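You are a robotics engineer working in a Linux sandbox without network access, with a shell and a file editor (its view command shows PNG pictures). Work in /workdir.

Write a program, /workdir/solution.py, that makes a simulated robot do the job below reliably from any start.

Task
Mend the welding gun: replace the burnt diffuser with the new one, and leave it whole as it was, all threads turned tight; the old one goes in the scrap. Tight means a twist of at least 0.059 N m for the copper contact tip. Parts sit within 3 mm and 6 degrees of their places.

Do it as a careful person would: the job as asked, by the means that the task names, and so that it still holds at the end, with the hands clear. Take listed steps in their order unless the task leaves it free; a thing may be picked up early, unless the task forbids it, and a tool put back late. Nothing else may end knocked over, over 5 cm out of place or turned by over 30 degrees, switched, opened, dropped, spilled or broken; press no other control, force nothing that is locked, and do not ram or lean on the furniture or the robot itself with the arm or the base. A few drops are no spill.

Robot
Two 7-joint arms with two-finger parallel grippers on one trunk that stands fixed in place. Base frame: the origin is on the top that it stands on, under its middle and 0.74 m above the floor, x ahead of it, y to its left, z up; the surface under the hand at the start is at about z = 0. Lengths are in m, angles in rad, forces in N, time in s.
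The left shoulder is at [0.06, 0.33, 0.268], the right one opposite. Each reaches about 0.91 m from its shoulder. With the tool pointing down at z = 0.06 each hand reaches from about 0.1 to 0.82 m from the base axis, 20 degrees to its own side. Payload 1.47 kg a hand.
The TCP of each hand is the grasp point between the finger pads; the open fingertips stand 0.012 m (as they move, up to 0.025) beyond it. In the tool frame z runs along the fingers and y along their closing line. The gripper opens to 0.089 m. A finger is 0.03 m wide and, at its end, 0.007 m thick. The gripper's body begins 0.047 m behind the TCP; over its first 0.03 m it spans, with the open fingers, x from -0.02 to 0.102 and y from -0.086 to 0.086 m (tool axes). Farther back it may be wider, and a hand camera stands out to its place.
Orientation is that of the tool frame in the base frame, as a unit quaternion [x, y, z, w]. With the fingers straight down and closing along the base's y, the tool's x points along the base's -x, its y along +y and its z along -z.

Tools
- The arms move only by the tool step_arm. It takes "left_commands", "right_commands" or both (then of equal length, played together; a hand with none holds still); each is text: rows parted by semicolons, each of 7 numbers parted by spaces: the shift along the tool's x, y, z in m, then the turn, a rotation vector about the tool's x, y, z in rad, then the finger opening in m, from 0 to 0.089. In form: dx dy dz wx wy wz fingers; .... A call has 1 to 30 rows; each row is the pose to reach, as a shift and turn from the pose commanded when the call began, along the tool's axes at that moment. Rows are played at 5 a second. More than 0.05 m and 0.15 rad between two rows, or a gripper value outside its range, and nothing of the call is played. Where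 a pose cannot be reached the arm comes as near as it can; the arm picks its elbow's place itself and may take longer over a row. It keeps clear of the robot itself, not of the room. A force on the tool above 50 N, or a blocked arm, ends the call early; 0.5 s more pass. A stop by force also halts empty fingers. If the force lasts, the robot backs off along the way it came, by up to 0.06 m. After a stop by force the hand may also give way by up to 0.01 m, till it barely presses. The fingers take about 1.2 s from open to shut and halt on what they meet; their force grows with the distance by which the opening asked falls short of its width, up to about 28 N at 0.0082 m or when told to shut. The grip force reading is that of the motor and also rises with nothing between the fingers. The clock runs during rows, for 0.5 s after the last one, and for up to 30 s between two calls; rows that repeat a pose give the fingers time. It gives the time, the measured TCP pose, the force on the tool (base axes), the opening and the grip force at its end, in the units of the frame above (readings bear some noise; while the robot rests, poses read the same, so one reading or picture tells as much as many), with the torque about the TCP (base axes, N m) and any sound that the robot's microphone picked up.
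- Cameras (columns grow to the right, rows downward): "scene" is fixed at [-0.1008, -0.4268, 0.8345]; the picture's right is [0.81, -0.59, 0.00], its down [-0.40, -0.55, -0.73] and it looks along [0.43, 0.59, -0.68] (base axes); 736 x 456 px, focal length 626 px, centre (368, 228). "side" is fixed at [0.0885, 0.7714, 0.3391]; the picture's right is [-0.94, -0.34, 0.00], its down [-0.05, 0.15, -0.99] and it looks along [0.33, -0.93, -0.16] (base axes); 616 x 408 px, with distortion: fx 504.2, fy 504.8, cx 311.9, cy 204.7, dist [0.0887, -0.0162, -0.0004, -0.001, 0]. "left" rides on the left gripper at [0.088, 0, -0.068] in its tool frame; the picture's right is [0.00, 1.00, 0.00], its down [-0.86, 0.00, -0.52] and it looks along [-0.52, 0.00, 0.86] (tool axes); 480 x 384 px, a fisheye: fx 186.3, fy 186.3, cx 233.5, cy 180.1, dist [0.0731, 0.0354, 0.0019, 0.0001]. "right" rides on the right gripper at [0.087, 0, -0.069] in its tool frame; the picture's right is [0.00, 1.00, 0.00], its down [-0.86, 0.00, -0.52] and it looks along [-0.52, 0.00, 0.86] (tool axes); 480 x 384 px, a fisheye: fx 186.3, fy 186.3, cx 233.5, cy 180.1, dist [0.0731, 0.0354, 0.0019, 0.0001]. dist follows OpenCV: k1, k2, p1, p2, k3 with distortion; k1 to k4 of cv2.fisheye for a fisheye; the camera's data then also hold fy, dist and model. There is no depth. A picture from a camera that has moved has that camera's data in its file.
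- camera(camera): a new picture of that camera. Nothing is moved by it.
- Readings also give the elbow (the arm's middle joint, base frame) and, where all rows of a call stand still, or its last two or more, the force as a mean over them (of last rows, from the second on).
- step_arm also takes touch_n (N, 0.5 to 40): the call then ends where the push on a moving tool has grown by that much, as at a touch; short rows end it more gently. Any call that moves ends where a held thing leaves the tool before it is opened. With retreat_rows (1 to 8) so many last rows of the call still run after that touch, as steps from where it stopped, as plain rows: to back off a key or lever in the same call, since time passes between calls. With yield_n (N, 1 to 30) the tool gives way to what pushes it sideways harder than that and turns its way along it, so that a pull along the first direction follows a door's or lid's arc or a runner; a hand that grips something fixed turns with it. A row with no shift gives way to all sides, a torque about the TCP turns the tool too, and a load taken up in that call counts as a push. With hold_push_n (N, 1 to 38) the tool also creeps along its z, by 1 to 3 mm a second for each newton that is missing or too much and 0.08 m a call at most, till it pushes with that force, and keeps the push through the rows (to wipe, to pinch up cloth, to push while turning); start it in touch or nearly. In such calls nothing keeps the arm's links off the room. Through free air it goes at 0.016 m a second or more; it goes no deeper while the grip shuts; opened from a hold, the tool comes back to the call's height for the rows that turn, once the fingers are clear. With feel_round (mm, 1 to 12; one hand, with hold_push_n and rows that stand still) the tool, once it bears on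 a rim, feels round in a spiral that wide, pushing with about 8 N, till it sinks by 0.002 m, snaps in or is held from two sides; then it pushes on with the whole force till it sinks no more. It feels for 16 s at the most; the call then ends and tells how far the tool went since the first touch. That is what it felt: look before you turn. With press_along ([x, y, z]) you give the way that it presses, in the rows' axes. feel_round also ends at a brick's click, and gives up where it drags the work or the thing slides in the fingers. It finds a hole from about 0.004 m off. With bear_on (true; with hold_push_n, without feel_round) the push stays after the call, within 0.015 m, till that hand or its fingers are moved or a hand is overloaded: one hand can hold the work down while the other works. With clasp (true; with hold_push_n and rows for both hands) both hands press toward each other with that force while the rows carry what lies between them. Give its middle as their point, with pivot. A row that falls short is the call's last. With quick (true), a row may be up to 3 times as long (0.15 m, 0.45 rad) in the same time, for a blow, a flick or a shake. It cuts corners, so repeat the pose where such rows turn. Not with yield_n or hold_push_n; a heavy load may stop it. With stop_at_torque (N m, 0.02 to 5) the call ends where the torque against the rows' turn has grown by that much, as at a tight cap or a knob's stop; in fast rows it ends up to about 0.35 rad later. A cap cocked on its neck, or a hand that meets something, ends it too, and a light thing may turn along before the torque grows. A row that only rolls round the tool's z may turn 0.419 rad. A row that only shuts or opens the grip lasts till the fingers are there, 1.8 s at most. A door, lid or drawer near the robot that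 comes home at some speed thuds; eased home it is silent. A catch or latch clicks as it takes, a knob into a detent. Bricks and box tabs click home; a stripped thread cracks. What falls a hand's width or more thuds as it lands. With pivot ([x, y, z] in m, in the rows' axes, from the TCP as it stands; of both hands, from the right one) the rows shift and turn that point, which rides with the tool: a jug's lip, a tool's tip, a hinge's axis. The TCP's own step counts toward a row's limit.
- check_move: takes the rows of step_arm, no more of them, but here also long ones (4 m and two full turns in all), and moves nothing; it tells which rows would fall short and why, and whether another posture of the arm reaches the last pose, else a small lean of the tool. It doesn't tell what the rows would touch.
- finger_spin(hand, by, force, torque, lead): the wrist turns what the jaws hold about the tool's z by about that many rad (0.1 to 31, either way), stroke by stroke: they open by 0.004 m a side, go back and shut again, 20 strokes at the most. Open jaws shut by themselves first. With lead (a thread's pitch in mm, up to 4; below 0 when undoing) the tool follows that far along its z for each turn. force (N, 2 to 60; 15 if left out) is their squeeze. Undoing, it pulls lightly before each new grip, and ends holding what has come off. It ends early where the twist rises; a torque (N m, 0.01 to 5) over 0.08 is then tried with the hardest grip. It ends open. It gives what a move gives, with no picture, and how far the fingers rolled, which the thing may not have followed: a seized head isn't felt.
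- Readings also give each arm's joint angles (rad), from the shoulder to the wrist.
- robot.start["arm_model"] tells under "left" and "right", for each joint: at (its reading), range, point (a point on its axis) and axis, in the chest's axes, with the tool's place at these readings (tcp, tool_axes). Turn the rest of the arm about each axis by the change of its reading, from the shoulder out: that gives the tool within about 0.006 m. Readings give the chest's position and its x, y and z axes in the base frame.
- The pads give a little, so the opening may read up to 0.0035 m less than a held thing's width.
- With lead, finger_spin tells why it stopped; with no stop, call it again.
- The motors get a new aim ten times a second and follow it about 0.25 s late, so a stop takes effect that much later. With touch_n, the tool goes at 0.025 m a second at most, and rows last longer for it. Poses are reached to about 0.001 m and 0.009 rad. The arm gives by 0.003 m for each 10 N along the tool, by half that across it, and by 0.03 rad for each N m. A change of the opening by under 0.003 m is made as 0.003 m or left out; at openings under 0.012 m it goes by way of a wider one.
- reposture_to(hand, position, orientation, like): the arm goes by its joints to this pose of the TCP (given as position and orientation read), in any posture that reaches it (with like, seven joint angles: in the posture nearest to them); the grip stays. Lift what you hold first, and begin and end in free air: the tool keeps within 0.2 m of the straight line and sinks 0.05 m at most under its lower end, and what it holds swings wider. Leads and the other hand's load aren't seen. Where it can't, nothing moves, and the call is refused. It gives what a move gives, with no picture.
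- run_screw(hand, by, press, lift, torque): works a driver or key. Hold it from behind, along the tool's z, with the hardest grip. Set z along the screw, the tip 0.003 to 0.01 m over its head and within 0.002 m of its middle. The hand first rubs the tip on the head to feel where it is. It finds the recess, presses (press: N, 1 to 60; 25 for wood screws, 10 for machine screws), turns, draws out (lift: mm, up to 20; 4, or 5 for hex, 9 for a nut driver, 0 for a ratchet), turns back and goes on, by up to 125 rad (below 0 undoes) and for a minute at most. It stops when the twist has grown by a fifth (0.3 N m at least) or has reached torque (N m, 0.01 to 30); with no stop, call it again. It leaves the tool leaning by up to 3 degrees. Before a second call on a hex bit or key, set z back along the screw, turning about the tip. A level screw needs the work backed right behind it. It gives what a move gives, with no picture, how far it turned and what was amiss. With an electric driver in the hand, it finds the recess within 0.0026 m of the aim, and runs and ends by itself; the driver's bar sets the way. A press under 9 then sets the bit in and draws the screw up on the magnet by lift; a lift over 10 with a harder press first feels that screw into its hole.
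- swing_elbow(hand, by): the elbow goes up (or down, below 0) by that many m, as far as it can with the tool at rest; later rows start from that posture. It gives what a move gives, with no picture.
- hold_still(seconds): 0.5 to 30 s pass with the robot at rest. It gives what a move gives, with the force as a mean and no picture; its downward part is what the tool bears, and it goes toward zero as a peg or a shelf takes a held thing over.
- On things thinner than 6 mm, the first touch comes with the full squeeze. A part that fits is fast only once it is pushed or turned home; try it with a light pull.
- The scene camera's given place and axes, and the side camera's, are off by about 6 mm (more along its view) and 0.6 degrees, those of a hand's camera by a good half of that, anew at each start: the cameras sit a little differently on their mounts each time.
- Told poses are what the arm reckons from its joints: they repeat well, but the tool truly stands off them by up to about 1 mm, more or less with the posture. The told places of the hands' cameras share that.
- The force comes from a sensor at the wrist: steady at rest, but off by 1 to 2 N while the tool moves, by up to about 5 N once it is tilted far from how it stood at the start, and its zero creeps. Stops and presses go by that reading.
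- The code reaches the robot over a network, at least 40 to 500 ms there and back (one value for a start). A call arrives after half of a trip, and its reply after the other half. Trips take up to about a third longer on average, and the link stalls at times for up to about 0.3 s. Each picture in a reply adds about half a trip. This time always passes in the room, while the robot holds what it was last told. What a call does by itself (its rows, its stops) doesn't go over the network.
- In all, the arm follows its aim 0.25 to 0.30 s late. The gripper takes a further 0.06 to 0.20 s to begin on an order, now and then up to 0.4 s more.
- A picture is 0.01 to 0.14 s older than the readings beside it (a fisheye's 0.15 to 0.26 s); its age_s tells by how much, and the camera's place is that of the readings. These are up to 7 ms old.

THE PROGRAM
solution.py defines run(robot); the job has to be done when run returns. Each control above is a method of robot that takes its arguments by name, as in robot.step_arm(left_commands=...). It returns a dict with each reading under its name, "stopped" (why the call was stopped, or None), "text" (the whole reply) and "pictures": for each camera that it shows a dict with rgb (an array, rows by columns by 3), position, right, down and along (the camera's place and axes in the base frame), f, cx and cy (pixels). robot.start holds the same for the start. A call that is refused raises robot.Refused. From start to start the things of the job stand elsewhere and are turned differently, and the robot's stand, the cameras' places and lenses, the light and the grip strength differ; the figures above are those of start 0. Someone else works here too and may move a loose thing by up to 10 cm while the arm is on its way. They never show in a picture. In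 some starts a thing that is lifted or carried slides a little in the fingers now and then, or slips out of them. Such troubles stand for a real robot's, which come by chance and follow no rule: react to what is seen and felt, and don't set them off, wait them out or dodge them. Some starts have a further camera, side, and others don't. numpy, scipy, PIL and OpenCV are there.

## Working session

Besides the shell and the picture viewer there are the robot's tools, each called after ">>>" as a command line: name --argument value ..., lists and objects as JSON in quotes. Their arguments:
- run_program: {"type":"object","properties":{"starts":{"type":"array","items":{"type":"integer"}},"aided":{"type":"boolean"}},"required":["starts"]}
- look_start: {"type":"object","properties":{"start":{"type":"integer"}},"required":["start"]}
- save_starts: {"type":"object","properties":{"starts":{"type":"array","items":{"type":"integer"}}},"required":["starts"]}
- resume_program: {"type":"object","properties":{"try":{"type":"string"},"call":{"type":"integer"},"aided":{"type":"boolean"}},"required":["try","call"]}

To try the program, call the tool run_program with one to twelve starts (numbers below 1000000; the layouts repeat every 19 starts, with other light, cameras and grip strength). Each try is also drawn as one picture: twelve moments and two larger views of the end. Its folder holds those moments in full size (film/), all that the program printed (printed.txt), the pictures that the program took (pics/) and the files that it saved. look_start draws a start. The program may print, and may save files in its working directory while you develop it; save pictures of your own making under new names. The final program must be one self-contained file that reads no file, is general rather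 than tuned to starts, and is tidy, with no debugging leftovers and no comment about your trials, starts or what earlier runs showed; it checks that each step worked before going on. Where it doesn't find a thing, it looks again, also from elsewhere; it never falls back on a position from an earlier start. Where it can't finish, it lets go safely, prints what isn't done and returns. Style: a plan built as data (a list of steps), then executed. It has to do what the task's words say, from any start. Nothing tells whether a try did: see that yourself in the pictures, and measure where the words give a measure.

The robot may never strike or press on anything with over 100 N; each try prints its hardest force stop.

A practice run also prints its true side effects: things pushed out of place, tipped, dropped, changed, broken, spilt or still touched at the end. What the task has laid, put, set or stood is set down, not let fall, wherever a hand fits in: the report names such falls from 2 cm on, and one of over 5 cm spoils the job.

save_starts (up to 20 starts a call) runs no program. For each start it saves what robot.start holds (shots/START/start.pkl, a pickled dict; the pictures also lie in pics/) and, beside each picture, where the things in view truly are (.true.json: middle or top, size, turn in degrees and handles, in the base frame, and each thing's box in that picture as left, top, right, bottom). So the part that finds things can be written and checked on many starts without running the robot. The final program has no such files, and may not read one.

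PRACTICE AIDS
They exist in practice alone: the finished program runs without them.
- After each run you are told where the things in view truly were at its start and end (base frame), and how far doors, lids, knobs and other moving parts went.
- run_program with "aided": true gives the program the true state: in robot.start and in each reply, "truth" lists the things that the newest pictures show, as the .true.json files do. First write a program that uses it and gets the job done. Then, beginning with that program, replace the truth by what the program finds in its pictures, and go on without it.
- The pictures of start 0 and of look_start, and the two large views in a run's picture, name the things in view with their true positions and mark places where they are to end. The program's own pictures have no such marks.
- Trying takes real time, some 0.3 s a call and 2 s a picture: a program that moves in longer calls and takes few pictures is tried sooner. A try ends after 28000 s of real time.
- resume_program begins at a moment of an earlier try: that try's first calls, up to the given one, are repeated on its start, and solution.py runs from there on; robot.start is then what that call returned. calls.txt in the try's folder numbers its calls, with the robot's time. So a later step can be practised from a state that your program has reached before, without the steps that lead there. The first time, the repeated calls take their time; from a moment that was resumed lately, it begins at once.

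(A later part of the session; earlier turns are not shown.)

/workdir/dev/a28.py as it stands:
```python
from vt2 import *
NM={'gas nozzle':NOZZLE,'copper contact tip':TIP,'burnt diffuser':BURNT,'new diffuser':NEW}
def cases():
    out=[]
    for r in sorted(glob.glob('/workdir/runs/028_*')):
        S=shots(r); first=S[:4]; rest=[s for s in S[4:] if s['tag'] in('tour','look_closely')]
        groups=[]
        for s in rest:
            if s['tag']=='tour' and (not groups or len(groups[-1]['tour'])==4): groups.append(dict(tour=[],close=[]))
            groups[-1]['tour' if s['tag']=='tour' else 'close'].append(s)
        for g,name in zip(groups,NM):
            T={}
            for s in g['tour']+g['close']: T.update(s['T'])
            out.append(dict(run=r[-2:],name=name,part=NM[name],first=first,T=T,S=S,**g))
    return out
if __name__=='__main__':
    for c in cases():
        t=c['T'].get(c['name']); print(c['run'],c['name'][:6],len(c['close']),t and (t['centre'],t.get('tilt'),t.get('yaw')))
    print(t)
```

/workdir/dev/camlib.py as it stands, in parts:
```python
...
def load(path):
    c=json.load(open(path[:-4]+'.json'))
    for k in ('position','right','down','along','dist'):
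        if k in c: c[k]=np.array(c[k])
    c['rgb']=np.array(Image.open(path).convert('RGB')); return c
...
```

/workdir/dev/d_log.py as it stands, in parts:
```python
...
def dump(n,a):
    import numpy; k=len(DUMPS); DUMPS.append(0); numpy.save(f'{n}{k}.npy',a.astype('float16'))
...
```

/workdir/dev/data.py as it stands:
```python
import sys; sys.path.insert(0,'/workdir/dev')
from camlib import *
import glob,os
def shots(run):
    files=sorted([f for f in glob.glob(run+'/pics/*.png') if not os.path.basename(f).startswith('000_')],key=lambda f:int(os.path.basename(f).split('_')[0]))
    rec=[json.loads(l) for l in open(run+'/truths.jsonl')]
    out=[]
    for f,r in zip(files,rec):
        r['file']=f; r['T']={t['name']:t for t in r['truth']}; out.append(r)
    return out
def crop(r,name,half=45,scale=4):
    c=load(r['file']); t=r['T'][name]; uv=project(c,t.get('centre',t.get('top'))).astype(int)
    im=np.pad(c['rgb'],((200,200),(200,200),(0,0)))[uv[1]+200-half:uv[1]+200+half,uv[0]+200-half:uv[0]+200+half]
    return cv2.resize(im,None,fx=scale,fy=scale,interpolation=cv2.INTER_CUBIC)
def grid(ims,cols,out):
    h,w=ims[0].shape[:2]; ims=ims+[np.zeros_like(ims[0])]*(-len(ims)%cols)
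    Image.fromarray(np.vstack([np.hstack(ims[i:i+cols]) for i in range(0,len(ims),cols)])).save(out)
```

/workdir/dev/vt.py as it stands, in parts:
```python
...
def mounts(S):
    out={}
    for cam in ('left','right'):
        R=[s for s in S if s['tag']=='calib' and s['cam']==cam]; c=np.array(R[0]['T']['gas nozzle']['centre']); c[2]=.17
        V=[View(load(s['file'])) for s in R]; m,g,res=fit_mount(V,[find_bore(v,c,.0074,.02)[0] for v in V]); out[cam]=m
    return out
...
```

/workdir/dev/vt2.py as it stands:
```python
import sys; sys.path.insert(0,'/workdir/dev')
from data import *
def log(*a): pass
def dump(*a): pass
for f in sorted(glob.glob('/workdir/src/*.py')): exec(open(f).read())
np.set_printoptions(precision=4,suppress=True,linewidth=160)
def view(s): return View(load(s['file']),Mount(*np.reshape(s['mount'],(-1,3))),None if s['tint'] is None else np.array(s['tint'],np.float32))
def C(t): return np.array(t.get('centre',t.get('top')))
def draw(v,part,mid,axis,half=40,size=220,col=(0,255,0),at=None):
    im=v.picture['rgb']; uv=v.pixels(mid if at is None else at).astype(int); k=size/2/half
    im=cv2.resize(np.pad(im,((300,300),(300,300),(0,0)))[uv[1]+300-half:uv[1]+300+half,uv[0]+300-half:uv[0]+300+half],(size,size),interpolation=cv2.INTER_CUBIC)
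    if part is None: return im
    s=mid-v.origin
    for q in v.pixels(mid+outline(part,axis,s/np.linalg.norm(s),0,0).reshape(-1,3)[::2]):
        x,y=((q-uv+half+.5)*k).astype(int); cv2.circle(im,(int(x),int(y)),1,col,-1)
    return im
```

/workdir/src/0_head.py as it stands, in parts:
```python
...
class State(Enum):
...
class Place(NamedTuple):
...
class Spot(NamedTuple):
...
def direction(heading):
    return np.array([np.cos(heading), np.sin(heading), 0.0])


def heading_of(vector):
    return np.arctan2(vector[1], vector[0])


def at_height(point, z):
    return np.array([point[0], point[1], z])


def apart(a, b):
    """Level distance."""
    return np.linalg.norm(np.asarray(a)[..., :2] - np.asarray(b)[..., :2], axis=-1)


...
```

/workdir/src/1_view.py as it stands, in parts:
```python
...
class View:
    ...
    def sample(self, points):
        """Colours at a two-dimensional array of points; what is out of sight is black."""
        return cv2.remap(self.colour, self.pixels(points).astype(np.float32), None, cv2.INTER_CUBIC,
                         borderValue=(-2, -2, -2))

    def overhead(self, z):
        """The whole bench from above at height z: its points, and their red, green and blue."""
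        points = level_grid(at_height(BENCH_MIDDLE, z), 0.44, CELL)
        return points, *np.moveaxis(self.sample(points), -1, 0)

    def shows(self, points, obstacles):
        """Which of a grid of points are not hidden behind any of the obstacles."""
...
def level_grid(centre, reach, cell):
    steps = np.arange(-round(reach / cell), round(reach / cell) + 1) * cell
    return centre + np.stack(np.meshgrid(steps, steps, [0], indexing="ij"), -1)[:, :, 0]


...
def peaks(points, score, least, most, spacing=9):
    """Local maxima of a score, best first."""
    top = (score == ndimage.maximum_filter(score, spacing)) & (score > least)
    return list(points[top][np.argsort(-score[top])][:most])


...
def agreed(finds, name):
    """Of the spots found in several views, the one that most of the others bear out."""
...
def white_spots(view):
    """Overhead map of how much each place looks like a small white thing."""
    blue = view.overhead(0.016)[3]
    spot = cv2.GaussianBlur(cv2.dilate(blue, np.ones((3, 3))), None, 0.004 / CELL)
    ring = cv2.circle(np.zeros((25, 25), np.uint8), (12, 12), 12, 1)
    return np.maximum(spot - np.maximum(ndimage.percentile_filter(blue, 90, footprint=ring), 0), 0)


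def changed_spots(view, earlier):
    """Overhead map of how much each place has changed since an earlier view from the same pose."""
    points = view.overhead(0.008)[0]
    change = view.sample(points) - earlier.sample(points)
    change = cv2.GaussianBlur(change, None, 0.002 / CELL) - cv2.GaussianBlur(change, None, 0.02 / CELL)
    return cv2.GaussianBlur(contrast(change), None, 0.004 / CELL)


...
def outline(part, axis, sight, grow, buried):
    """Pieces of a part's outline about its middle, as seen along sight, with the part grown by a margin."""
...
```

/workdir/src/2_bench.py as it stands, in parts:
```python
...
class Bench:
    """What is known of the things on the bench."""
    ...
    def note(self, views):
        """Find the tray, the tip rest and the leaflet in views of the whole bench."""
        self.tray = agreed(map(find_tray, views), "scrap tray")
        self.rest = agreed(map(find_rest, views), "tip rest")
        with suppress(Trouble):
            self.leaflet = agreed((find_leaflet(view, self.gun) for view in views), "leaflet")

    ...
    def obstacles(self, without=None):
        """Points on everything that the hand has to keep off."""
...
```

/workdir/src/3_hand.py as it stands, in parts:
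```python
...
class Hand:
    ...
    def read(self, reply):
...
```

View /workdir/view/b28.png

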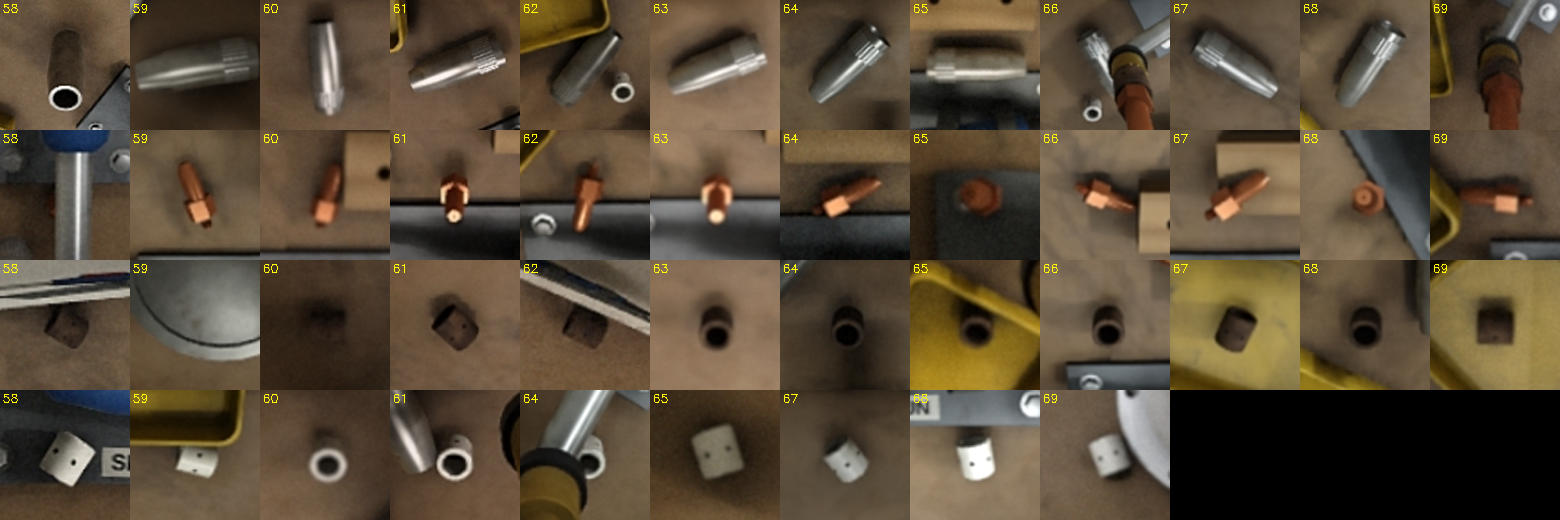

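```bash
cd /workdir/dev; cat >> a28.py <<'EOF'
def true_axis(t):
    a,b=np.radians([t['tilt'],t['yaw']]); return np.array([np.sin(a)*np.cos(b),np.sin(a)*np.sin(b),np.cos(a)])
import types
def bench_of(c):
    f=f"/workdir/dev/cache_{c['run']}.pkl"; import pickle
    b=Bench(); mounts={s['cam']:s['mount'] for s in c['S']}
    first=[view(dict(s,mount=mounts[s['cam']],tint=next((q['tint'] for q in c['S'] if q['cam']==s['cam'] and q['tint']),None))) for s in c['first']]
    if os.path.exists(f): b.gun,b.tray,b.rest,b.leaflet=[x and Spot(*x) for x in pickle.load(open(f,'rb'))]
    else:
        b.gun=agreed(map(find_gun,first),'gun'); b.note(first); pickle.dump([x and tuple(x) for x in (b.gun,b.tray,b.rest,b.leaflet)],open(f,'wb'))
    for n,p in NM.items():
        t=c['T'].get(n)
        if p is c['part']: b.places[p]=Place(State.LOST)
        elif t and t['centre'][2]<.06: b.places[p]=Place(State.STANDING,C(t)*[1,1,0])
    return b,first
EOF
python3 - <<'EOF'
import re
s=open('/workdir/dev/a28.py').read()
i=s.index("if __name__"); j=s.index("def true_axis")
open('/workdir/dev/a28.py','w').write(s[:i]+s[j:])
EOF
cat > c28.py <<'EOF'
from a28 import *
for name in NM:
  for c in cases():
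    if c['name']!=name or name not in c['T']: continue
    t=c['T'][name]; part=c['part']; b,first=bench_of(c); views=[view(s) for s in c['tour']]
    points=views[0].overhead(.01)[0]
    obst=np.vstack([b.obstacles()]+[rod(np.array([.06,.33*m,0]),UP,r,.2) for m in(1,-1) for r in(.05,.06)])
    like=sum(v.shows(points,obst)*(white_spots(v) if part is NEW else changed_spots(v,f)) for v,f in zip(views,first))
    pk=peaks(points,like,.05,8,spacing=25); val=lambda p:like[tuple(np.round((p-points[0,0])[:2]/CELL).astype(int))]
    rank=next((i for i,p in enumerate(pk) if apart(p,C(t))<.012+part.length/3),None)
    cols=[]
    for s in c['close']:
        v=view(s); tt=s['T'].get(name)
        if not tt: continue
        q=v.sample(level_grid(C(tt),.003,.001)).reshape(-1,3); r,g,bl=np.median(q,0); cols.append(f'rg{r-g:5.2f} br{bl-r:5.2f} v{(r+g+bl)/3:5.2f}')
    print(c['run'],name[:6],'rank',rank,[round(float(val(p)),2) for p in pk[:4]],rank is not None and round(float(apart(pk[rank],C(t))),3),' | '.join(cols))
EOF
time python3 c28.py
```

```text
58 gas no rank 0 [1.33, 1.15, 0.71, 0.7] 0.021 rg-0.03 br 0.08 v-0.52 | rg-0.19 br 0.50 v-2.00
59 gas no rank 0 [3.16, 0.7, 0.48, 0.48] 0.031 rg-0.18 br 0.41 v 0.40 | rg-0.19 br 0.46 v 0.81
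60 gas no rank 0 [2.14, 1.03, 0.64, 0.47] 0.025 rg-0.19 br 0.47 v 0.82 | rg-0.18 br 0.43 v 0.20
61 gas no rank 0 [2.5, 0.67, 0.64, 0.63] 0.017 rg-0.16 br 0.40 v 0.24 | rg-0.18 br 0.44 v 0.21
62 gas no rank 0 [2.34, 1.01, 1.0, 0.91] 0.019 rg-0.16 br 0.34 v-0.35 | rg-0.17 br 0.38 v 0.11
63 gas no rank 0 [1.98, 1.95, 0.84, 0.81] 0.017 rg-0.16 br 0.37 v-0.01 | rg-0.17 br 0.42 v 0.14
64 gas no rank 0 [2.21, 0.73, 0.6, 0.59] 0.019 rg-0.18 br 0.40 v-0.03 | rg-0.17 br 0.46 v 0.76
65 gas no rank 0 [2.2, 1.73, 0.66, 0.62] 0.029 rg-0.14 br 0.36 v 0.12 | rg-0.17 br 0.45 v 0.51
66 gas no rank 0 [1.77, 1.48, 0.78, 0.65] 0.018 rg-0.14 br 0.40 v 0.61 | rg-0.15 br 0.40 v 0.63
67 gas no rank 0 [1.82, 0.64, 0.56, 0.53] 0.031 rg-0.16 br 0.40 v 0.04 | rg-0.17 br 0.42 v-0.00
68 gas no rank 0 [2.35, 1.08, 1.08, 0.91] 0.02 rg-0.16 br 0.39 v-0.03 | rg-0.16 br 0.42 v 0.72
69 gas no rank 0 [1.52, 0.47, 0.4, 0.39] 0.034 rg-0.00 br 0.15 v-0.79 | rg-0.15 br 0.36 v-0.33
58 copper rank None [1.39, 1.24, 1.01, 0.95] False rg-0.19 br 0.42 v 0.17 | rg-0.17 br 0.40 v 0.07
59 copper rank 0 [2.33, 2.24, 1.45, 1.1] 0.002 rg 0.30 br-0.44 v 0.05 | rg 0.34 br-0.51 v-0.04
60 copper rank 1 [2.09, 2.01, 1.14, 1.13] 0.012 rg 0.30 br-0.43 v-0.14 | rg 0.33 br-0.48 v-0.11
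61 copper rank 2 [2.36, 1.61, 1.59, 1.33] 0.001 rg 0.51 br-0.72 v-0.76 | rg 0.44 br-0.55 v-0.56
62 copper rank 0 [2.55, 1.6, 1.46, 1.4] 0.01 rg 0.26 br-0.38 v 0.15 | rg 0.36 br-0.54 v-0.14
63 copper rank 1 [1.32, 1.3, 1.27, 1.22] 0.001 rg 0.49 br-0.74 v-0.66 | rg 0.41 br-0.55 v-0.53
64 copper rank 0 [2.91, 2.1, 1.44, 1.07] 0.01 rg 0.30 br-0.41 v-0.10 | rg 0.27 br-0.40 v-0.01
65 copper rank None [1.85, 1.19, 1.01, 0.95] False rg 0.37 br-0.48 v-0.43 | rg 0.31 br-0.45 v-0.15
66 copper rank 0 [2.06, 1.5, 1.3, 1.17] 0.01 rg 0.28 br-0.40 v 0.22 | rg 0.39 br-0.59 v-0.30
67 copper rank None [1.36, 1.31, 1.14, 0.97] False rg 0.26 br-0.37 v-0.01 | rg 0.30 br-0.45 v-0.16
68 copper rank 3 [1.86, 1.51, 1.42, 1.21] 0.006 rg 0.27 br-0.43 v-0.05 | rg 0.45 br-0.74 v-0.56
69 copper rank 0 [2.11, 1.29, 1.15, 1.04] 0.008 rg 0.23 br-0.29 v 0.16 | rg 0.36 br-0.52 v-0.24
58 burnt  rank 0 [1.41, 1.38, 1.22, 1.01] 0.008 rg-0.02 br 0.12 v-0.49 | rg-0.00 br 0.13 v-0.51
59 burnt  rank None [2.15, 1.47, 1.12, 1.04] False rg 0.05 br 0.07 v-0.50
60 burnt  rank 0 [2.12, 2.05, 1.13, 1.11] 0.009 rg 0.01 br 0.12 v-0.84 | rg 0.03 br 0.08 v-0.50
61 burnt  rank 0 [2.35, 2.32, 1.57, 1.34] 0.006 rg 0.04 br 0.05 v-0.26 | rg 0.01 br 0.16 v-0.55
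62 burnt  rank 1 [1.82, 1.7, 1.52, 1.24] 0.014 rg-0.03 br 0.21 v-0.78 | rg 0.05 br 0.03 v-0.36
63 burnt  rank 0 [2.81, 1.27, 1.25, 1.17] 0.002 rg-0.02 br 0.15 v-0.68 | rg 0.05 br 0.02 v-0.85
64 burnt  rank 0 [2.15, 2.11, 1.49, 1.07] 0.004 rg-0.09 br 0.33 v-1.74 | rg 0.00 br 0.16 v-1.15
65 burnt  rank 0 [3.72, 2.03, 1.33, 0.99] 0.004 rg 0.03 br 0.19 v-1.77 | rg 0.01 br 0.14 v-0.70
66 burnt  rank 0 [3.14, 1.57, 1.3, 1.18] 0.0 rg 0.09 br 0.02 v-1.58 | rg 0.08 br-0.05 v-0.88
67 burnt  rank 0 [4.19, 1.34, 1.33, 1.12] 0.003 rg 0.06 br 0.05 v-0.50 | rg 0.01 br 0.12 v-0.43
68 burnt  rank 0 [2.09, 1.64, 1.61, 1.43] 0.002 rg 0.03 br 0.02 v-1.53 | rg-0.10 br 0.35 v-2.03
69 burnt  rank 0 [4.06, 1.29, 1.19, 1.04] 0.003 rg 0.05 br 0.03 v-0.47 | rg 0.04 br 0.05 v-0.57
58 new di rank None [0.6, 0.58, 0.42, 0.32] False rg-0.18 br 0.40 v 0.52 | rg-0.19 br 0.44 v 0.85
59 new di rank 0 [3.8, 1.28, 0.6, 0.52] 0.001 rg-0.17 br 0.39 v 0.59 | rg-0.16 br 0.39 v 0.79
60 new di rank 0 [2.03, 1.56, 0.83, 0.55] 0.004 rg-0.19 br 0.42 v-0.17 | rg-0.13 br 0.34 v-0.58
61 new di rank 0 [1.88, 1.51, 0.65, 0.52] 0.009 rg-0.11 br 0.30 v-0.93 | rg-0.07 br 0.28 v-1.45
62 new di rank 1 [1.99, 1.27, 0.79, 0.62] 0.004 
64 new di rank 1 [2.66, 2.42, 2.23, 0.71] 0.007 rg-0.18 br 0.43 v-0.75 | rg-0.14 br 0.30 v-1.43
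65 new di rank None [1.12, 0.76, 0.36, 0.3] False rg-0.16 br 0.37 v 0.21 | rg-0.17 br 0.44 v 0.68
66 new di rank None [1.01, 0.71, 0.6, 0.42] False 
67 new di rank 0 [3.11, 1.08, 0.44, 0.38] 0.002 rg-0.18 br 0.43 v 0.50 | rg-0.17 br 0.39 v 0.38
68 new di rank 0 [3.01, 2.2, 2.02, 0.65] 0.001 rg-0.15 br 0.43 v 0.92 | rg-0.16 br 0.40 v 0.89
69 new di rank 1 [1.45, 1.08, 1.03, 0.56] 0.009 rg-0.17 br 0.43 v 0.92 | rg-0.16 br 0.40 v 0.66
real	0m39.708s
user	0m39.046s
sys	0m1.585s
```

```bash
cd /workdir/dev; cat > d28.py <<'EOF'
from a28 import *
TONE={NOZZLE:(-2,0,2),TIP:(2.5,-2.5,0),NEW:(0,0,1),BURNT:(-1.2,0,0)}
def spots(view,part,pc=80):
    tone=view.sample(level_grid(at_height(BENCH_MIDDLE,.012),.44,CELL))@np.float32(TONE[part])
    spot=cv2.GaussianBlur(cv2.dilate(tone,np.ones((3,3))) if part is NEW else tone,None,part.width/5/CELL)
    n=int((part.length/2+.013)/CELL); ring=np.zeros((2*n+1,)*2,bool); a=YAWS; ring[np.round(n+n*np.cos(a)).astype(int),np.round(n+n*np.sin(a)).astype(int)]=1
    return np.clip(spot-np.maximum(ndimage.percentile_filter(tone,pc,footprint=ring),0),0,1)
if __name__=='__main__':
 for name in NM:
  for c in cases():
    if c['name']!=name or name not in c['T']: continue
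    t=c['T'][name]; part=c['part']; b,first=bench_of(c); views=[view(s) for s in c['tour']]
    points=views[0].overhead(.012)[0]
    obst=np.vstack([b.obstacles()]+[rod(np.array([.06,.33*m,0]),UP,r,.2) for m in(1,-1) for r in(.05,.06)]); obst=obst[obst[:,2]>.03]
    o=[]
    vis=[v.shows(points,obst) for v in views]; sp=np.array([s*spots(v,part) for s,v in zip(vis,views)]); ref=sum(s*spots(v,part) for s,v in zip(vis,first)) if part is not NEW else 0
    for like in (sp.sum(0),np.sort(sp,0)[:3].sum(0)+.3*sp.max(0),sp.sum(0)-ref):
        pk=peaks(points,like,.05,8,spacing=25); val=lambda p:like[tuple(np.round((p-points[0,0])[:2]/CELL).astype(int))]
        rank=next((i for i,p in enumerate(pk) if apart(p,C(t))<.012+part.length/3),None)
        o.append(f"{rank} {[round(float(val(p)),1) for p in pk[:3]]} {rank is not None and round(float(apart(pk[rank],C(t))),3)}")
    print(c['run'],name[:6],' | '.join(o))
EOF
time python3 d28.py
```

```text
58 gas no None [1.6, 1.4, 1.1] False | 5 [1.2, 0.7, 0.6] 0.006 | 1 [0.8, 0.7, 0.6] 0.007
59 gas no 0 [2.1, 2.1, 1.3] 0.014 | 1 [1.7, 1.6, 0.8] 0.014 | 0 [2.1, 0.7, 0.6] 0.014
60 gas no 0 [2.9, 2.3, 1.0] 0.022 | 0 [2.4, 1.9, 0.5] 0.022 | 0 [2.9, 0.7, 0.5] 0.022
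61 gas no 0 [2.9, 1.5, 1.4] 0.005 | 0 [2.3, 1.1, 0.9] 0.005 | 0 [2.9, 0.9, 0.8] 0.007
62 gas no 0 [2.6, 1.2, 1.0] 0.011 | 0 [2.1, 0.7, 0.4] 0.011 | 0 [2.6, 0.9, 0.4] 0.011
63 gas no 0 [2.4, 2.2, 1.4] 0.006 | 0 [1.9, 1.8, 1.4] 0.006 | 0 [2.4, 0.8, 0.7] 0.006
64 gas no 0 [2.8, 1.9, 1.3] 0.015 | 0 [2.2, 1.5, 0.8] 0.015 | 0 [2.7, 0.8, 0.6] 0.015
65 gas no None [2.7, 1.0, 1.0] False | None [2.2, 0.6, 0.6] False | None [0.9, 0.4, 0.4] False
66 gas no 1 [1.6, 1.4, 1.4] 0.024 | 0 [1.0, 0.9, 0.9] 0.024 | 0 [1.4, 1.4, 0.6] 0.024
67 gas no 0 [2.9, 2.3, 1.4] 0.025 | 0 [2.3, 1.8, 0.9] 0.025 | 0 [2.9, 0.4, 0.4] 0.025
68 gas no 0 [2.8, 1.4, 1.0] 0.023 | 0 [2.3, 1.0, 0.7] 0.023 | 0 [2.8, 0.9, 0.6] 0.023
69 gas no 0 [1.7, 1.4, 1.3] 0.016 | 0 [1.2, 1.0, 0.9] 0.016 | 0 [1.7, 0.7, 0.6] 0.016
58 copper None [1.1, 1.0, 1.0] False | None [0.6, 0.6, 0.6] False | None [0.7, 0.5, 0.3] False
59 copper 0 [3.0, 0.8, 0.6] 0.004 | 0 [2.4, 0.4, 0.4] 0.003 | 0 [3.0, 0.3, 0.3] 0.004
60 copper 0 [2.8, 1.8, 1.2] 0.008 | 0 [2.3, 1.1, 0.7] 0.01 | 0 [2.8, 0.3, 0.3] 0.008
61 copper 0 [1.7, 0.9, 0.9] 0.007 | 0 [1.2, 0.6, 0.6] 0.007 | 0 [1.7, 0.2, 0.2] 0.007
62 copper 0 [2.9, 1.7, 1.1] 0.007 | 0 [2.2, 1.1, 0.8] 0.007 | 0 [2.9, 0.6, 0.3] 0.007
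63 copper 0 [1.6, 0.9, 0.9] 0.001 | 0 [1.0, 0.7, 0.6] 0.001 | 0 [1.6, 0.4, 0.3] 0.001
64 copper 0 [3.1, 0.5, 0.4] 0.012 | 0 [2.5, 0.3, 0.3] 0.014 | 0 [3.1, 0.2, 0.2] 0.012
65 copper 1 [1.3, 1.3, 1.2] 0.004 | 1 [0.8, 0.8, 0.7] 0.005 | 0 [1.3, 0.3, 0.3] 0.004
66 copper 0 [2.5, 1.5, 1.4] 0.014 | 0 [1.9, 0.9, 0.8] 0.015 | 0 [2.5, 0.3, 0.2] 0.014
67 copper 0 [2.8, 0.8, 0.5] 0.002 | 0 [2.2, 0.6, 0.3] 0.002 | 0 [2.8, 0.2, 0.1] 0.002
68 copper 0 [1.8, 1.0, 1.0] 0.003 | 0 [1.2, 0.6, 0.5] 0.002 | 0 [1.8, 0.3, 0.3] 0.003
69 copper 0 [2.9, 1.2, 0.5] 0.008 | 0 [2.3, 0.7, 0.3] 0.006 | 0 [2.9, 0.3, 0.2] 0.008
58 burnt  2 [3.3, 2.1, 1.9] 0.01 | 3 [2.6, 1.5, 1.3] 0.012 | 0 [1.7, 0.5, 0.5] 0.01
59 burnt  None [3.1, 1.7, 1.3] False | None [2.4, 1.1, 0.9] False | 2 [3.1, 0.6, 0.5] 0.012
60 burnt  0 [2.3, 1.9, 1.8] 0.011 | 0 [1.7, 1.5, 1.4] 0.011 | 0 [2.3, 0.8, 0.8] 0.011
61 burnt  0 [3.0, 2.3, 2.1] 0.008 | 0 [2.4, 1.8, 1.4] 0.008 | 0 [3.0, 1.0, 0.7] 0.008
62 burnt  0 [2.7, 2.4, 2.3] 0.011 | 0 [2.0, 1.7, 1.7] 0.011 | 0 [2.7, 2.1, 1.2] 0.011
63 burnt  0 [3.6, 2.0, 1.9] 0.002 | 0 [2.9, 1.6, 1.3] 0.002 | 0 [3.6, 1.1, 1.1] 0.002
64 burnt  0 [2.8, 2.5, 1.7] 0.002 | 0 [2.1, 1.8, 1.0] 0.002 | 0 [2.7, 1.3, 1.0] 0.001
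65 burnt  0 [2.7, 1.6, 1.6] 0.003 | 0 [2.0, 1.1, 1.0] 0.004 | 0 [2.7, 0.9, 0.8] 0.003
66 burnt  0 [3.9, 1.8, 1.3] 0.0 | 0 [3.2, 1.3, 0.9] 0.0 | 0 [3.9, 1.1, 1.0] 0.0
67 burnt  0 [2.6, 2.0, 1.9] 0.004 | 0 [1.9, 1.5, 1.4] 0.004 | 0 [2.6, 1.2, 1.0] 0.004
68 burnt  0 [2.7, 2.1, 1.5] 0.0 | 0 [2.0, 1.5, 1.1] 0.0 | 0 [2.7, 1.1, 0.9] 0.0
69 burnt  0 [2.4, 1.5, 1.2] 0.006 | 0 [1.7, 1.2, 0.8] 0.006 | 0 [2.4, 0.8, 0.4] 0.006
58 new di 1 [2.1, 1.9, 1.5] 0.006 | 1 [1.6, 1.3, 1.1] 0.006 | 1 [2.1, 1.9, 1.5] 0.006
59 new di 0 [3.8, 2.3, 1.6] 0.002 | 0 [3.1, 1.6, 1.2] 0.002 | 0 [3.8, 2.3, 1.6] 0.002
60 new di 1 [2.7, 2.2, 1.8] 0.002 | 1 [2.0, 1.7, 1.4] 0.002 | 1 [2.7, 2.2, 1.8] 0.002
61 new di None [2.8, 1.9, 1.9] False | None [2.2, 1.5, 1.2] False | None [2.8, 1.9, 1.9] False
62 new di 4 [2.2, 2.0, 1.6] 0.005 | 5 [1.6, 1.5, 1.1] 0.005 | 4 [2.2, 2.0, 1.6] 0.005
64 new di 2 [2.8, 2.4, 2.2] 0.008 | 2 [2.1, 1.7, 1.7] 0.008 | 2 [2.8, 2.4, 2.2] 0.008
65 new di None [2.2, 1.2, 1.2] False | None [1.7, 0.9, 0.8] False | None [2.2, 1.2, 1.2] False
66 new di None [2.0, 1.8, 1.7] False | None [1.5, 1.4, 1.1] False | None [2.0, 1.8, 1.7] False
67 new di 0 [3.1, 1.8, 1.6] 0.004 | 0 [2.5, 1.4, 0.9] 0.004 | 0 [3.1, 1.8, 1.6] 0.004
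68 new di 0 [3.2, 2.4, 2.3] 0.006 | 0 [2.6, 1.7, 1.7] 0.006 | 0 [3.2, 2.4, 2.3] 0.006
69 new di 0 [1.9, 1.6, 1.4] 0.007 | 0 [1.3, 1.0, 0.9] 0.007 | 0 [1.9, 1.6, 1.4] 0.007
real	0m28.915s
user	0m29.050s
sys	0m0.652s
```

```bash
cd /workdir/dev; cat > d28.py <<'EOF'
from a28 import *
TONE={NOZZLE:(-2,0,2),TIP:(2.5,-2.5,0),NEW:(0,0,1),BURNT:(-1.2,0,0)}
def ch(view,first,part):
    points=level_grid(at_height(BENCH_MIDDLE,.012),.44,CELL)
    tone=(view.sample(points)-first.sample(points))@np.float32(TONE[part])
    return np.clip(cv2.GaussianBlur(tone,None,part.width/4/CELL)-cv2.GaussianBlur(tone,None,.025/CELL),0,.6)
if __name__=='__main__':
 for name in NM:
  for c in cases():
    if c['name']!=name or name not in c['T']: continue
    t=c['T'][name]; part=c['part']; b,first=bench_of(c); views=[view(s) for s in c['tour']]
    points=views[0].overhead(.012)[0]
    obst=np.vstack([b.obstacles()]+[rod(np.array([.06,.33*m,0]),UP,r,.2) for m in(1,-1) for r in(.05,.06)]); obst=obst[obst[:,2]>.03]
    o=[]
    vis=[v.shows(points,obst) for v in views]; fv=[v.shows(points,obst) for v in first]
    a=sum(s*ch(v,f,part) for s,v,f in zip(vis,views,first))
    b=sum(vis[i]*fv[i^3]*ch(views[i],first[i^3],part) for i in range(4))
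    if part is NEW: b=sum(s*white_spots(v) for s,v in zip(vis,views))
    for like in (a,b)+((a+b,) if part is NEW else ()):
        pk=peaks(points,like,.05,8,spacing=25); val=lambda p:like[tuple(np.round((p-points[0,0])[:2]/CELL).astype(int))]
        rank=next((i for i,p in enumerate(pk) if apart(p,C(t))<.012+part.length/3),None)
        o.append(f"{rank} {[round(float(val(p)),1) for p in pk[:3]]} {rank is not None and round(float(apart(pk[rank],C(t))),3)}")
    print(c['run'],name[:6],' | '.join(o))
EOF
time python3 d28.py
```

```text
58 gas no 2 [0.6, 0.6, 0.5] 0.009 | None [1.1, 1.1, 1.0] False
59 gas no 0 [2.0, 0.4, 0.4] 0.014 | 0 [1.9, 0.9, 0.9] 0.013
60 gas no 0 [2.0, 0.3, 0.3] 0.024 | 0 [2.0, 1.2, 1.1] 0.024
61 gas no 0 [2.0, 0.4, 0.2] 0.019 | 0 [2.1, 1.0, 0.9] 0.013
62 gas no 0 [2.0, 0.5, 0.4] 0.019 | 0 [2.1, 1.1, 1.0] 0.019
63 gas no 0 [1.9, 1.5, 0.3] 0.011 | 0 [1.9, 1.1, 0.7] 0.011
64 gas no 0 [1.8, 0.2, 0.2] 0.021 | 0 [1.8, 1.2, 1.2] 0.021
65 gas no 0 [1.7, 1.7, 0.4] 0.017 | 0 [1.7, 1.7, 1.2] 0.017
66 gas no 0 [1.4, 1.3, 0.4] 0.024 | 2 [1.1, 1.0, 1.0] 0.024
67 gas no 0 [2.1, 2.0, 0.4] 0.025 | 0 [2.1, 2.0, 1.0] 0.025
68 gas no 0 [2.0, 0.3, 0.3] 0.023 | 0 [2.2, 1.1, 0.9] 0.023
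69 gas no 0 [1.3, 0.4, 0.3] 0.025 | 1 [1.1, 1.1, 1.0] 0.033
58 copper None [0.5, 0.4, 0.4] False | None [0.8, 0.7, 0.6] False
59 copper 0 [2.4, 0.4, 0.3] 0.003 | 0 [2.4, 0.5, 0.5] 0.002
60 copper 0 [2.3, 0.4, 0.3] 0.006 | 0 [2.3, 0.6, 0.5] 0.006
61 copper 0 [1.5, 0.4, 0.3] 0.007 | 0 [0.9, 0.6, 0.6] 0.009
62 copper 0 [2.4, 2.4, 2.4] 0.006 | 0 [2.4, 2.4, 2.4] 0.01
63 copper 0 [1.2, 1.2, 1.2] 0.002 | None [0.6, 0.6, 0.5] False
64 copper 0 [2.4, 2.4, 2.4] 0.015 | 0 [2.4, 2.4, 2.4] 0.014
65 copper 0 [1.2, 1.2, 1.2] 0.002 | None [0.6, 0.6, 0.6] False
66 copper 0 [2.0, 0.3, 0.3] 0.013 | 0 [2.0, 0.6, 0.5] 0.015
67 copper 0 [2.2, 0.5, 0.5] 0.005 | 0 [2.2, 0.6, 0.6] 0.003
68 copper 0 [1.2, 1.2, 1.2] 0.003 | None [0.6, 0.6, 0.5] False
69 copper 0 [2.3, 0.4, 0.3] 0.004 | 0 [2.3, 0.5, 0.5] 0.004
58 burnt  0 [1.8, 0.8, 0.6] 0.01 | 0 [1.9, 1.2, 1.2] 0.01
59 burnt  None [2.4, 2.4, 2.4] False | None [2.4, 1.2, 1.2] False
60 burnt  0 [2.2, 1.3, 1.2] 0.011 | 0 [2.1, 1.2, 1.2] 0.009
61 burnt  0 [2.4, 2.4, 2.4] 0.007 | 0 [2.4, 2.4, 1.2] 0.007
62 burnt  0 [2.1, 2.0, 1.9] 0.014 | 0 [2.2, 2.1, 1.9] 0.013
63 burnt  0 [2.4, 2.4, 2.4] 0.005 | 0 [2.4, 2.4, 2.4] 0.005
64 burnt  2 [2.0, 1.9, 1.8] 0.005 | 2 [2.0, 1.9, 1.3] 0.015
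65 burnt  0 [2.4, 2.4, 1.6] 0.004 | 0 [2.4, 2.4, 1.6] 0.004
66 burnt  0 [2.4, 2.4, 2.4] 0.003 | 0 [2.4, 2.4, 2.4] 0.006
67 burnt  0 [2.4, 2.4, 2.4] 0.001 | 0 [2.4, 2.4, 2.4] 0.003
68 burnt  0 [1.8, 1.8, 1.8] 0.002 | 1 [1.2, 1.2, 1.2] 0.003
69 burnt  0 [2.3, 1.6, 0.6] 0.004 | 0 [2.3, 1.2, 1.2] 0.004
58 new di 0 [1.1, 1.0, 0.7] 0.004 | 0 [1.6, 1.2, 1.1] 0.006 | 0 [2.7, 1.3, 1.2] 0.004
59 new di 0 [2.4, 2.4, 2.4] 0.002 | 0 [3.8, 1.9, 1.3] 0.001 | 0 [6.2, 3.8, 1.4] 0.001
60 new di 1 [2.0, 1.0, 1.0] 0.008 | 0 [2.0, 1.8, 1.7] 0.004 | 1 [3.7, 2.9, 1.8] 0.008
61 new di 0 [2.3, 1.2, 1.2] 0.019 | 0 [1.9, 1.6, 1.2] 0.009 | 0 [3.7, 2.8, 1.2] 0.018
62 new di None [1.2, 1.2, 1.2] False | 3 [2.0, 1.5, 1.4] 0.004 | 2 [3.1, 2.5, 2.3] 0.003
64 new di None [1.8, 1.4, 1.1] False | 1 [2.8, 2.4, 2.2] 0.007 | 2 [4.6, 3.6, 3.0] 0.008
65 new di None [1.8, 1.0, 0.8] False | None [1.8, 0.9, 0.8] False | None [3.6, 1.7, 1.0] False
66 new di None [1.6, 1.6, 1.2] False | None [1.3, 1.1, 1.0] False | None [2.5, 2.3, 1.6] False
67 new di 0 [2.4, 2.4, 2.4] 0.002 | 0 [3.1, 1.5, 1.1] 0.002 | 0 [5.5, 3.0, 1.3] 0.002
68 new di 0 [2.3, 1.6, 1.6] 0.003 | 0 [3.0, 2.3, 2.0] 0.001 | 0 [5.3, 3.9, 3.6] 0.001
69 new di 0 [2.4, 2.4, 2.4] 0.001 | 2 [1.5, 1.3, 1.1] 0.009 | 0 [3.1, 2.5, 1.4] 0.003
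real	0m21.904s
user	0m22.528s
sys	0m1.002s
```

```bash
cd /workdir/dev; cat > e28.py <<'EOF'
from a28 import *
import time
TONE={NOZZLE:(-2,0,2),TIP:(2.5,-2.5,0),NEW:(-.5,0,1.3),BURNT:(-1.5,0,0)}
def tilted(heading,pitch): return np.cos(pitch)*direction(heading)+np.sin(pitch)*UP
def outline_contrast(view, part, middles, axis):
    sight = middles.mean(0) - view.origin
    margin = 0.0006 + 0.005 * np.linalg.norm(sight)
    tones = []
    for grow in (-margin, margin):
        pieces = outline(part, axis, sight / np.linalg.norm(sight), grow, 0 if axis[2]<.9 else part.stud)
        tones.append((view.sample(middles[:, None] + pieces.reshape(-1, 3))@np.float32(TONE[part])).reshape(len(middles), -1, 8).mean(2))
    return np.tanh((tones[0]-tones[1])/SC).mean(1)
SC=.4
def best_of(views,part,middles,axes):
    scores=np.array([np.mean([outline_contrast(v,part,middles,a) for v in views],0) for a in axes])
    i,j=np.unravel_index(scores.argmax(),scores.shape); return scores.max(),middles[j],axes[i]
def fit(views,part,point,reach,lying):
    z=part.width/2 if lying else part.length/2
    middles=np.vstack([level_grid(at_height(point,z+h),reach,.002).reshape(-1,3) for h in (0,.006,.012,.018)])
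    s,m,a=best_of(views,part,middles,[direction(h) for h in YAWS] if lying else [UP])
    for step in (.0015,.0015,.001,.001,.0005,.0005,.0003):
        middles=m+step*(np.indices((3,3,3)).reshape(3,-1).T-1)
        turn=step*4/part.length
        axes=[tilted(heading_of(a)+i*turn,np.arcsin(a[2])+j*turn) for i in(-1,0,1) for j in(-1,0,1)] if lying else [UP]
        s,m,a=best_of(views,part,middles,axes)
    return s,m,a
if __name__=='__main__':
  ims=[]; rnd=np.random.default_rng(0)
  for name in NM:
   row=[]
   for c in cases():
    if c['name']!=name or len(c['close'])<2: continue
    t=c['T'][name]; part=c['part']; views=[view(s) for s in c['close']]; t0=time.time()
    p=C(t)+rnd.uniform(-1,1,3)*(.006+part.length/6)
    F=[fit(views,part,p,.01+part.length/3,l) for l in (True,False)]
    s,m,a=max(F,key=lambda f:f[0]); ta=true_axis(t)
    other=[max(fit(views,q,p,.01+q.length/3,l)[0] for l in(True,False)) for q in TONE if q is not part and q is not NOZZLE] if len(sys.argv)>1 else []
    print(c['run'],name[:6],f"tilt{t['tilt']:4d} ly {F[0][0]:.2f} st {F[1][0]:.2f} err",((m-C(t))*1e3).round(1),f"hd {np.degrees(heading_of(a)):.0f}/{t['yaw']:.0f} tilt {np.degrees(np.arccos(a[2])):.0f}",np.round(other,2),f'{time.time()-t0:.0f}s')
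    row.append(draw(views[1],part,m,a,half=50 if part is NOZZLE else 36,size=130))
   ims+=row+[np.zeros_like(row[0])]*(12-len(row))
  grid(ims,12,'../view/e28.png')
EOF
time python3 e28.py
```

```text
58 gas no tilt   0 ly 0.27 st 0.15 err [-24.8 -11.3  -5.7] hd -148/-67 tilt 97 [] 4s
59 gas no tilt  90 ly 0.63 st 0.65 err [ 13.1 -15.2  25.8] hd 0/-140 tilt 0 [] 3s
60 gas no tilt  90 ly 0.62 st 0.27 err [-2.   0.3  0.2] hd -170/-85 tilt 77 [] 4s
61 gas no tilt  90 ly 0.57 st 0.36 err [ 1.5 -0.1  1.5] hd 174/-97 tilt 89 [] 4s
62 gas no tilt  90 ly 0.48 st 0.31 err [ 4.4  0.2 10.2] hd 92/174 tilt 94 [] 4s
63 gas no tilt  90 ly 0.65 st 0.21 err [ 0.3 -0.4  1. ] hd 114/-155 tilt 91 [] 4s
64 gas no tilt  90 ly 0.66 st 0.18 err [ 0.6 -1.8  1.8] hd 137/-133 tilt 87 [] 4s
65 gas no tilt  90 ly 0.44 st 0.34 err [-36.3   3.3  23.5] hd -148/0 tilt 86 [] 4s
66 gas no tilt  90 ly 0.56 st 0.61 err [18.4 -0.2 16.7] hd 0/-91 tilt 0 [] 4s
67 gas no tilt  90 ly 0.74 st 0.24 err [0.1 0.2 0. ] hd -125/-36 tilt 88 [] 4s
68 gas no tilt  90 ly 0.71 st 0.31 err [-0.2 -0.8  1. ] hd 120/-151 tilt 90 [] 4s
69 gas no tilt  90 ly 0.55 st 0.36 err [31.  -2.6 19.7] hd 120/-158 tilt 110 [] 3s
58 copper tilt  77 ly 0.43 st 0.40 err [ 3.1 -6.6 -3. ] hd 69/157 tilt 80 [] 2s
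59 copper tilt  97 ly 0.84 st 0.67 err [0.4 0.3 0.5] hd 20/-160 tilt 93 [] 2s
60 copper tilt  97 ly 0.80 st 0.45 err [-0.4 -0.3  1.3] hd -14/-108 tilt 91 [] 2s
61 copper tilt   0 ly 0.59 st 0.91 err [ 2.2  0.4 -2.7] hd 0/90 tilt 0 [] 2s
62 copper tilt  77 ly 0.95 st 0.58 err [1.  0.6 5.5] hd 167/165 tilt 76 [] 2s
63 copper tilt   0 ly 0.68 st 0.87 err [ 2.4  0.2 -3.2] hd 0/90 tilt 0 [] 2s
64 copper tilt  97 ly 0.82 st 0.45 err [0.  0.4 1.2] hd -66/20 tilt 100 [] 2s
65 copper tilt  14 ly 0.46 st 0.95 err [ 1.  -2.5 18.3] hd 0/-88 tilt 0 [] 2s
66 copper tilt  97 ly 0.80 st 0.41 err [0.6 0.9 1.8] hd -115/-24 tilt 85 [] 1s
67 copper tilt 100 ly 0.85 st 0.38 err [-0.5  0.4 -0.7] hd -57/-141 tilt 101 [] 2s
68 copper tilt   0 ly 0.50 st 0.85 err [ 1.9 -0.8  8.5] hd 0/-89 tilt 0 [] 2s
69 copper tilt  97 ly 0.86 st 0.24 err [0.  1.3 0.5] hd 87/-179 tilt 99 [] 2s
58 burnt  tilt  90 ly 0.82 st 0.64 err [ 1.6 -0.   2.2] hd 63/147 tilt 99 [] 0s
59 burnt  tilt  90 ly 0.69 st 0.58 err [1.1 1.7 2.2] hd 75/-8 tilt 107 [] 0s
60 burnt  tilt  90 ly 0.65 st 0.52 err [-0.6 -0.2  1.3] hd 90/-179 tilt 92 [] 0s
61 burnt  tilt  90 ly 0.95 st 0.66 err [ 0.5  0.5 -1. ] hd 45/-47 tilt 90 [] 0s
62 burnt  tilt  90 ly 0.96 st 0.56 err [-0.8  0.4 -1.3] hd -90/179 tilt 87 [] 0s
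63 burnt  tilt   0 ly 0.84 st 0.88 err [-0.4  0.8 -3. ] hd 0/-88 tilt 0 [] 0s
64 burnt  tilt 180 ly 0.84 st 0.76 err [-1.5 -2.3  0.7] hd 30/-153 tilt 67 [] 0s
65 burnt  tilt   0 ly 0.94 st 0.93 err [ 0.1 -1.  -2.7] hd 171/-89 tilt 79 [] 0s
66 burnt  tilt 180 ly 0.93 st 0.91 err [-0.6  0.1 -2.8] hd 169/43 tilt 33 [] 0s
67 burnt  tilt  90 ly 0.96 st 0.77 err [-1.3  0.6  0.2] hd 165/-113 tilt 75 [] 0s
68 burnt  tilt 180 ly 0.93 st 0.96 err [ 0.6  0.4 -3. ] hd 0/-1 tilt 0 [] 0s
69 burnt  tilt  90 ly 0.98 st 0.98 err [ 0.2  1.4 -2. ] hd 0/178 tilt 0 [] 0s
58 new di tilt  90 ly 0.95 st 0.67 err [-0.4  0.3 -1.3] hd 147/57 tilt 84 [] 0s
59 new di tilt  90 ly 0.98 st 0.87 err [-0.3 -0.1  0.5] hd 78/163 tilt 90 [] 0s
60 new di tilt   0 ly 0.83 st 0.92 err [-0.7 -0.3  1. ] hd 0/106 tilt 0 [] 0s
61 new di tilt   0 ly 0.89 st 0.98 err [0.2 0.4 1.8] hd 0/113 tilt 0 [] 0s
64 new di tilt   0 ly 0.79 st 0.82 err [0.1 0.2 2. ] hd 0/117 tilt 0 [] 0s
65 new di tilt  90 ly 0.97 st 0.86 err [2.  0.5 1.3] hd -163/-72 tilt 98 [] 0s
67 new di tilt  90 ly 0.95 st 0.77 err [-0.8  0.1  3.8] hd -139/-54 tilt 73 [] 0s
68 new di tilt  90 ly 0.95 st 0.93 err [-0.5 -0.2  2.5] hd 12/-79 tilt 113 [] 0s
69 new di tilt  90 ly 0.95 st 0.92 err [-0.2  0.6 -1.8] hd -6/81 tilt 104 [] 0s
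real	1m16.581s
user	1m15.945s
sys	0m9.606s
```

>>> resume_program --try "029_start75" --call 302 --aided true

```text
start 75: the program ran to its end; ended at 493 s after 3 calls; force stops 0; side effects: diffuser new is still touched; picture: runs/035_start75/film.png
truly, at the start (base frame, m): new diffuser middle [0.125, 0.059, 0.01], turned -134.0 degrees; copper contact tip middle [0.275, 0.05, 0.146], turned -90.0 degrees; gas nozzle middle [0.275, 0.05, 0.134], turned -90.0 degrees; scrap top [0.331, 0.144, 0.004], turned 102.0 degrees; scrap tray middle [0.331, 0.144, 0.013], turned 102.0 degrees; leaflet middle [0.608, -0.009, 0.133], turned -102.0 degrees; tip rest middle [0.38, -0.1, 0.009], turned -90.0 degrees; tip dip tin middle [0.66, 0.45, 0.028], turned -78.0 degrees
truly, at the end (base frame, m): new diffuser middle [0.125, 0.058, 0.01], turned -135.0 degrees; copper contact tip middle [0.379, -0.124, 0.03], turned -150.0 degrees; gas nozzle middle [0.191, 0.14, 0.036], turned -95.0 degrees; burnt diffuser middle [0.331, 0.144, 0.014], turned -1.0 degrees; scrap top [0.331, 0.144, 0.004], turned 102.0 degrees; scrap tray middle [0.331, 0.144, 0.013], turned 102.0 degrees; tip rest middle [0.38, -0.1, 0.009], turned -90.0 degrees
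 {'t': 492.1, 'left_position': [0.1236, 0.0595, 0.0287], 'left_force': [0.3, 0.9, -0.6], 'left_grip_width': 0.018, 'right_position': [0.3292, -0.42, 0.3604], 'right_force': [0.1, 0.3, -0.1], 'right_grip_width': 0.0887, 'stopped': None, 'heard': None}
{'new diffuser': ([0.125, 0.058, 0.01], 0), 'copper contact tip': ([0.379, -0.124, 0.03], 0), 'gas nozzle': ([0.191, 0.14, 0.036], 0), 'burnt diffuser': ([0.331, 0.144, 0.014], 0)}
```

```bash
cd /workdir; cat > dev/slides.py <<'EOF'
from vt2 import *
# offset of held parts in the tool frame, wherever a picture was taken with a load
for r in sorted(glob.glob('/workdir/runs/02[4-7]_*')+glob.glob('/workdir/runs/030_*')):
    if not os.path.exists(r+'/truths.jsonl'): continue
    o=[]
    for s in shots(r):
        for n,p in (('copper contact tip',TIP),('burnt diffuser',BURNT)):
            t=s['T'].get(n)
            if t and s['tag'] in('seen_again','put_in_rest') and t['centre'][2]>.06 and apart(C(t),s['tcp'])<.02 and abs(C(t)[2]-s['tcp'][2])<.05:
                d=np.array(s['R']).T@(C(t)-s['tcp']); d[2]-=p.grip-p.length/2
                if np.abs(d).max()>.0022 or t['tilt']>2: o.append(f"{n[:3]} {(d*1e3).round(1)} tilt{t['tilt']}")
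    if o: print(r[-11:],*o)
EOF
cd dev; python3 slides.py
```

```text
024_start40 cop [-2.7  0.8 -1. ] tilt1
027_start48 cop [0.2 0.2 2.7] tilt0
027_start57 cop [ 0.2 -0.3  3.8] tilt0
030_start75 cop [-0.1  0.8  2.8] tilt0 cop [1.3 0.4 3.8] tilt0
```

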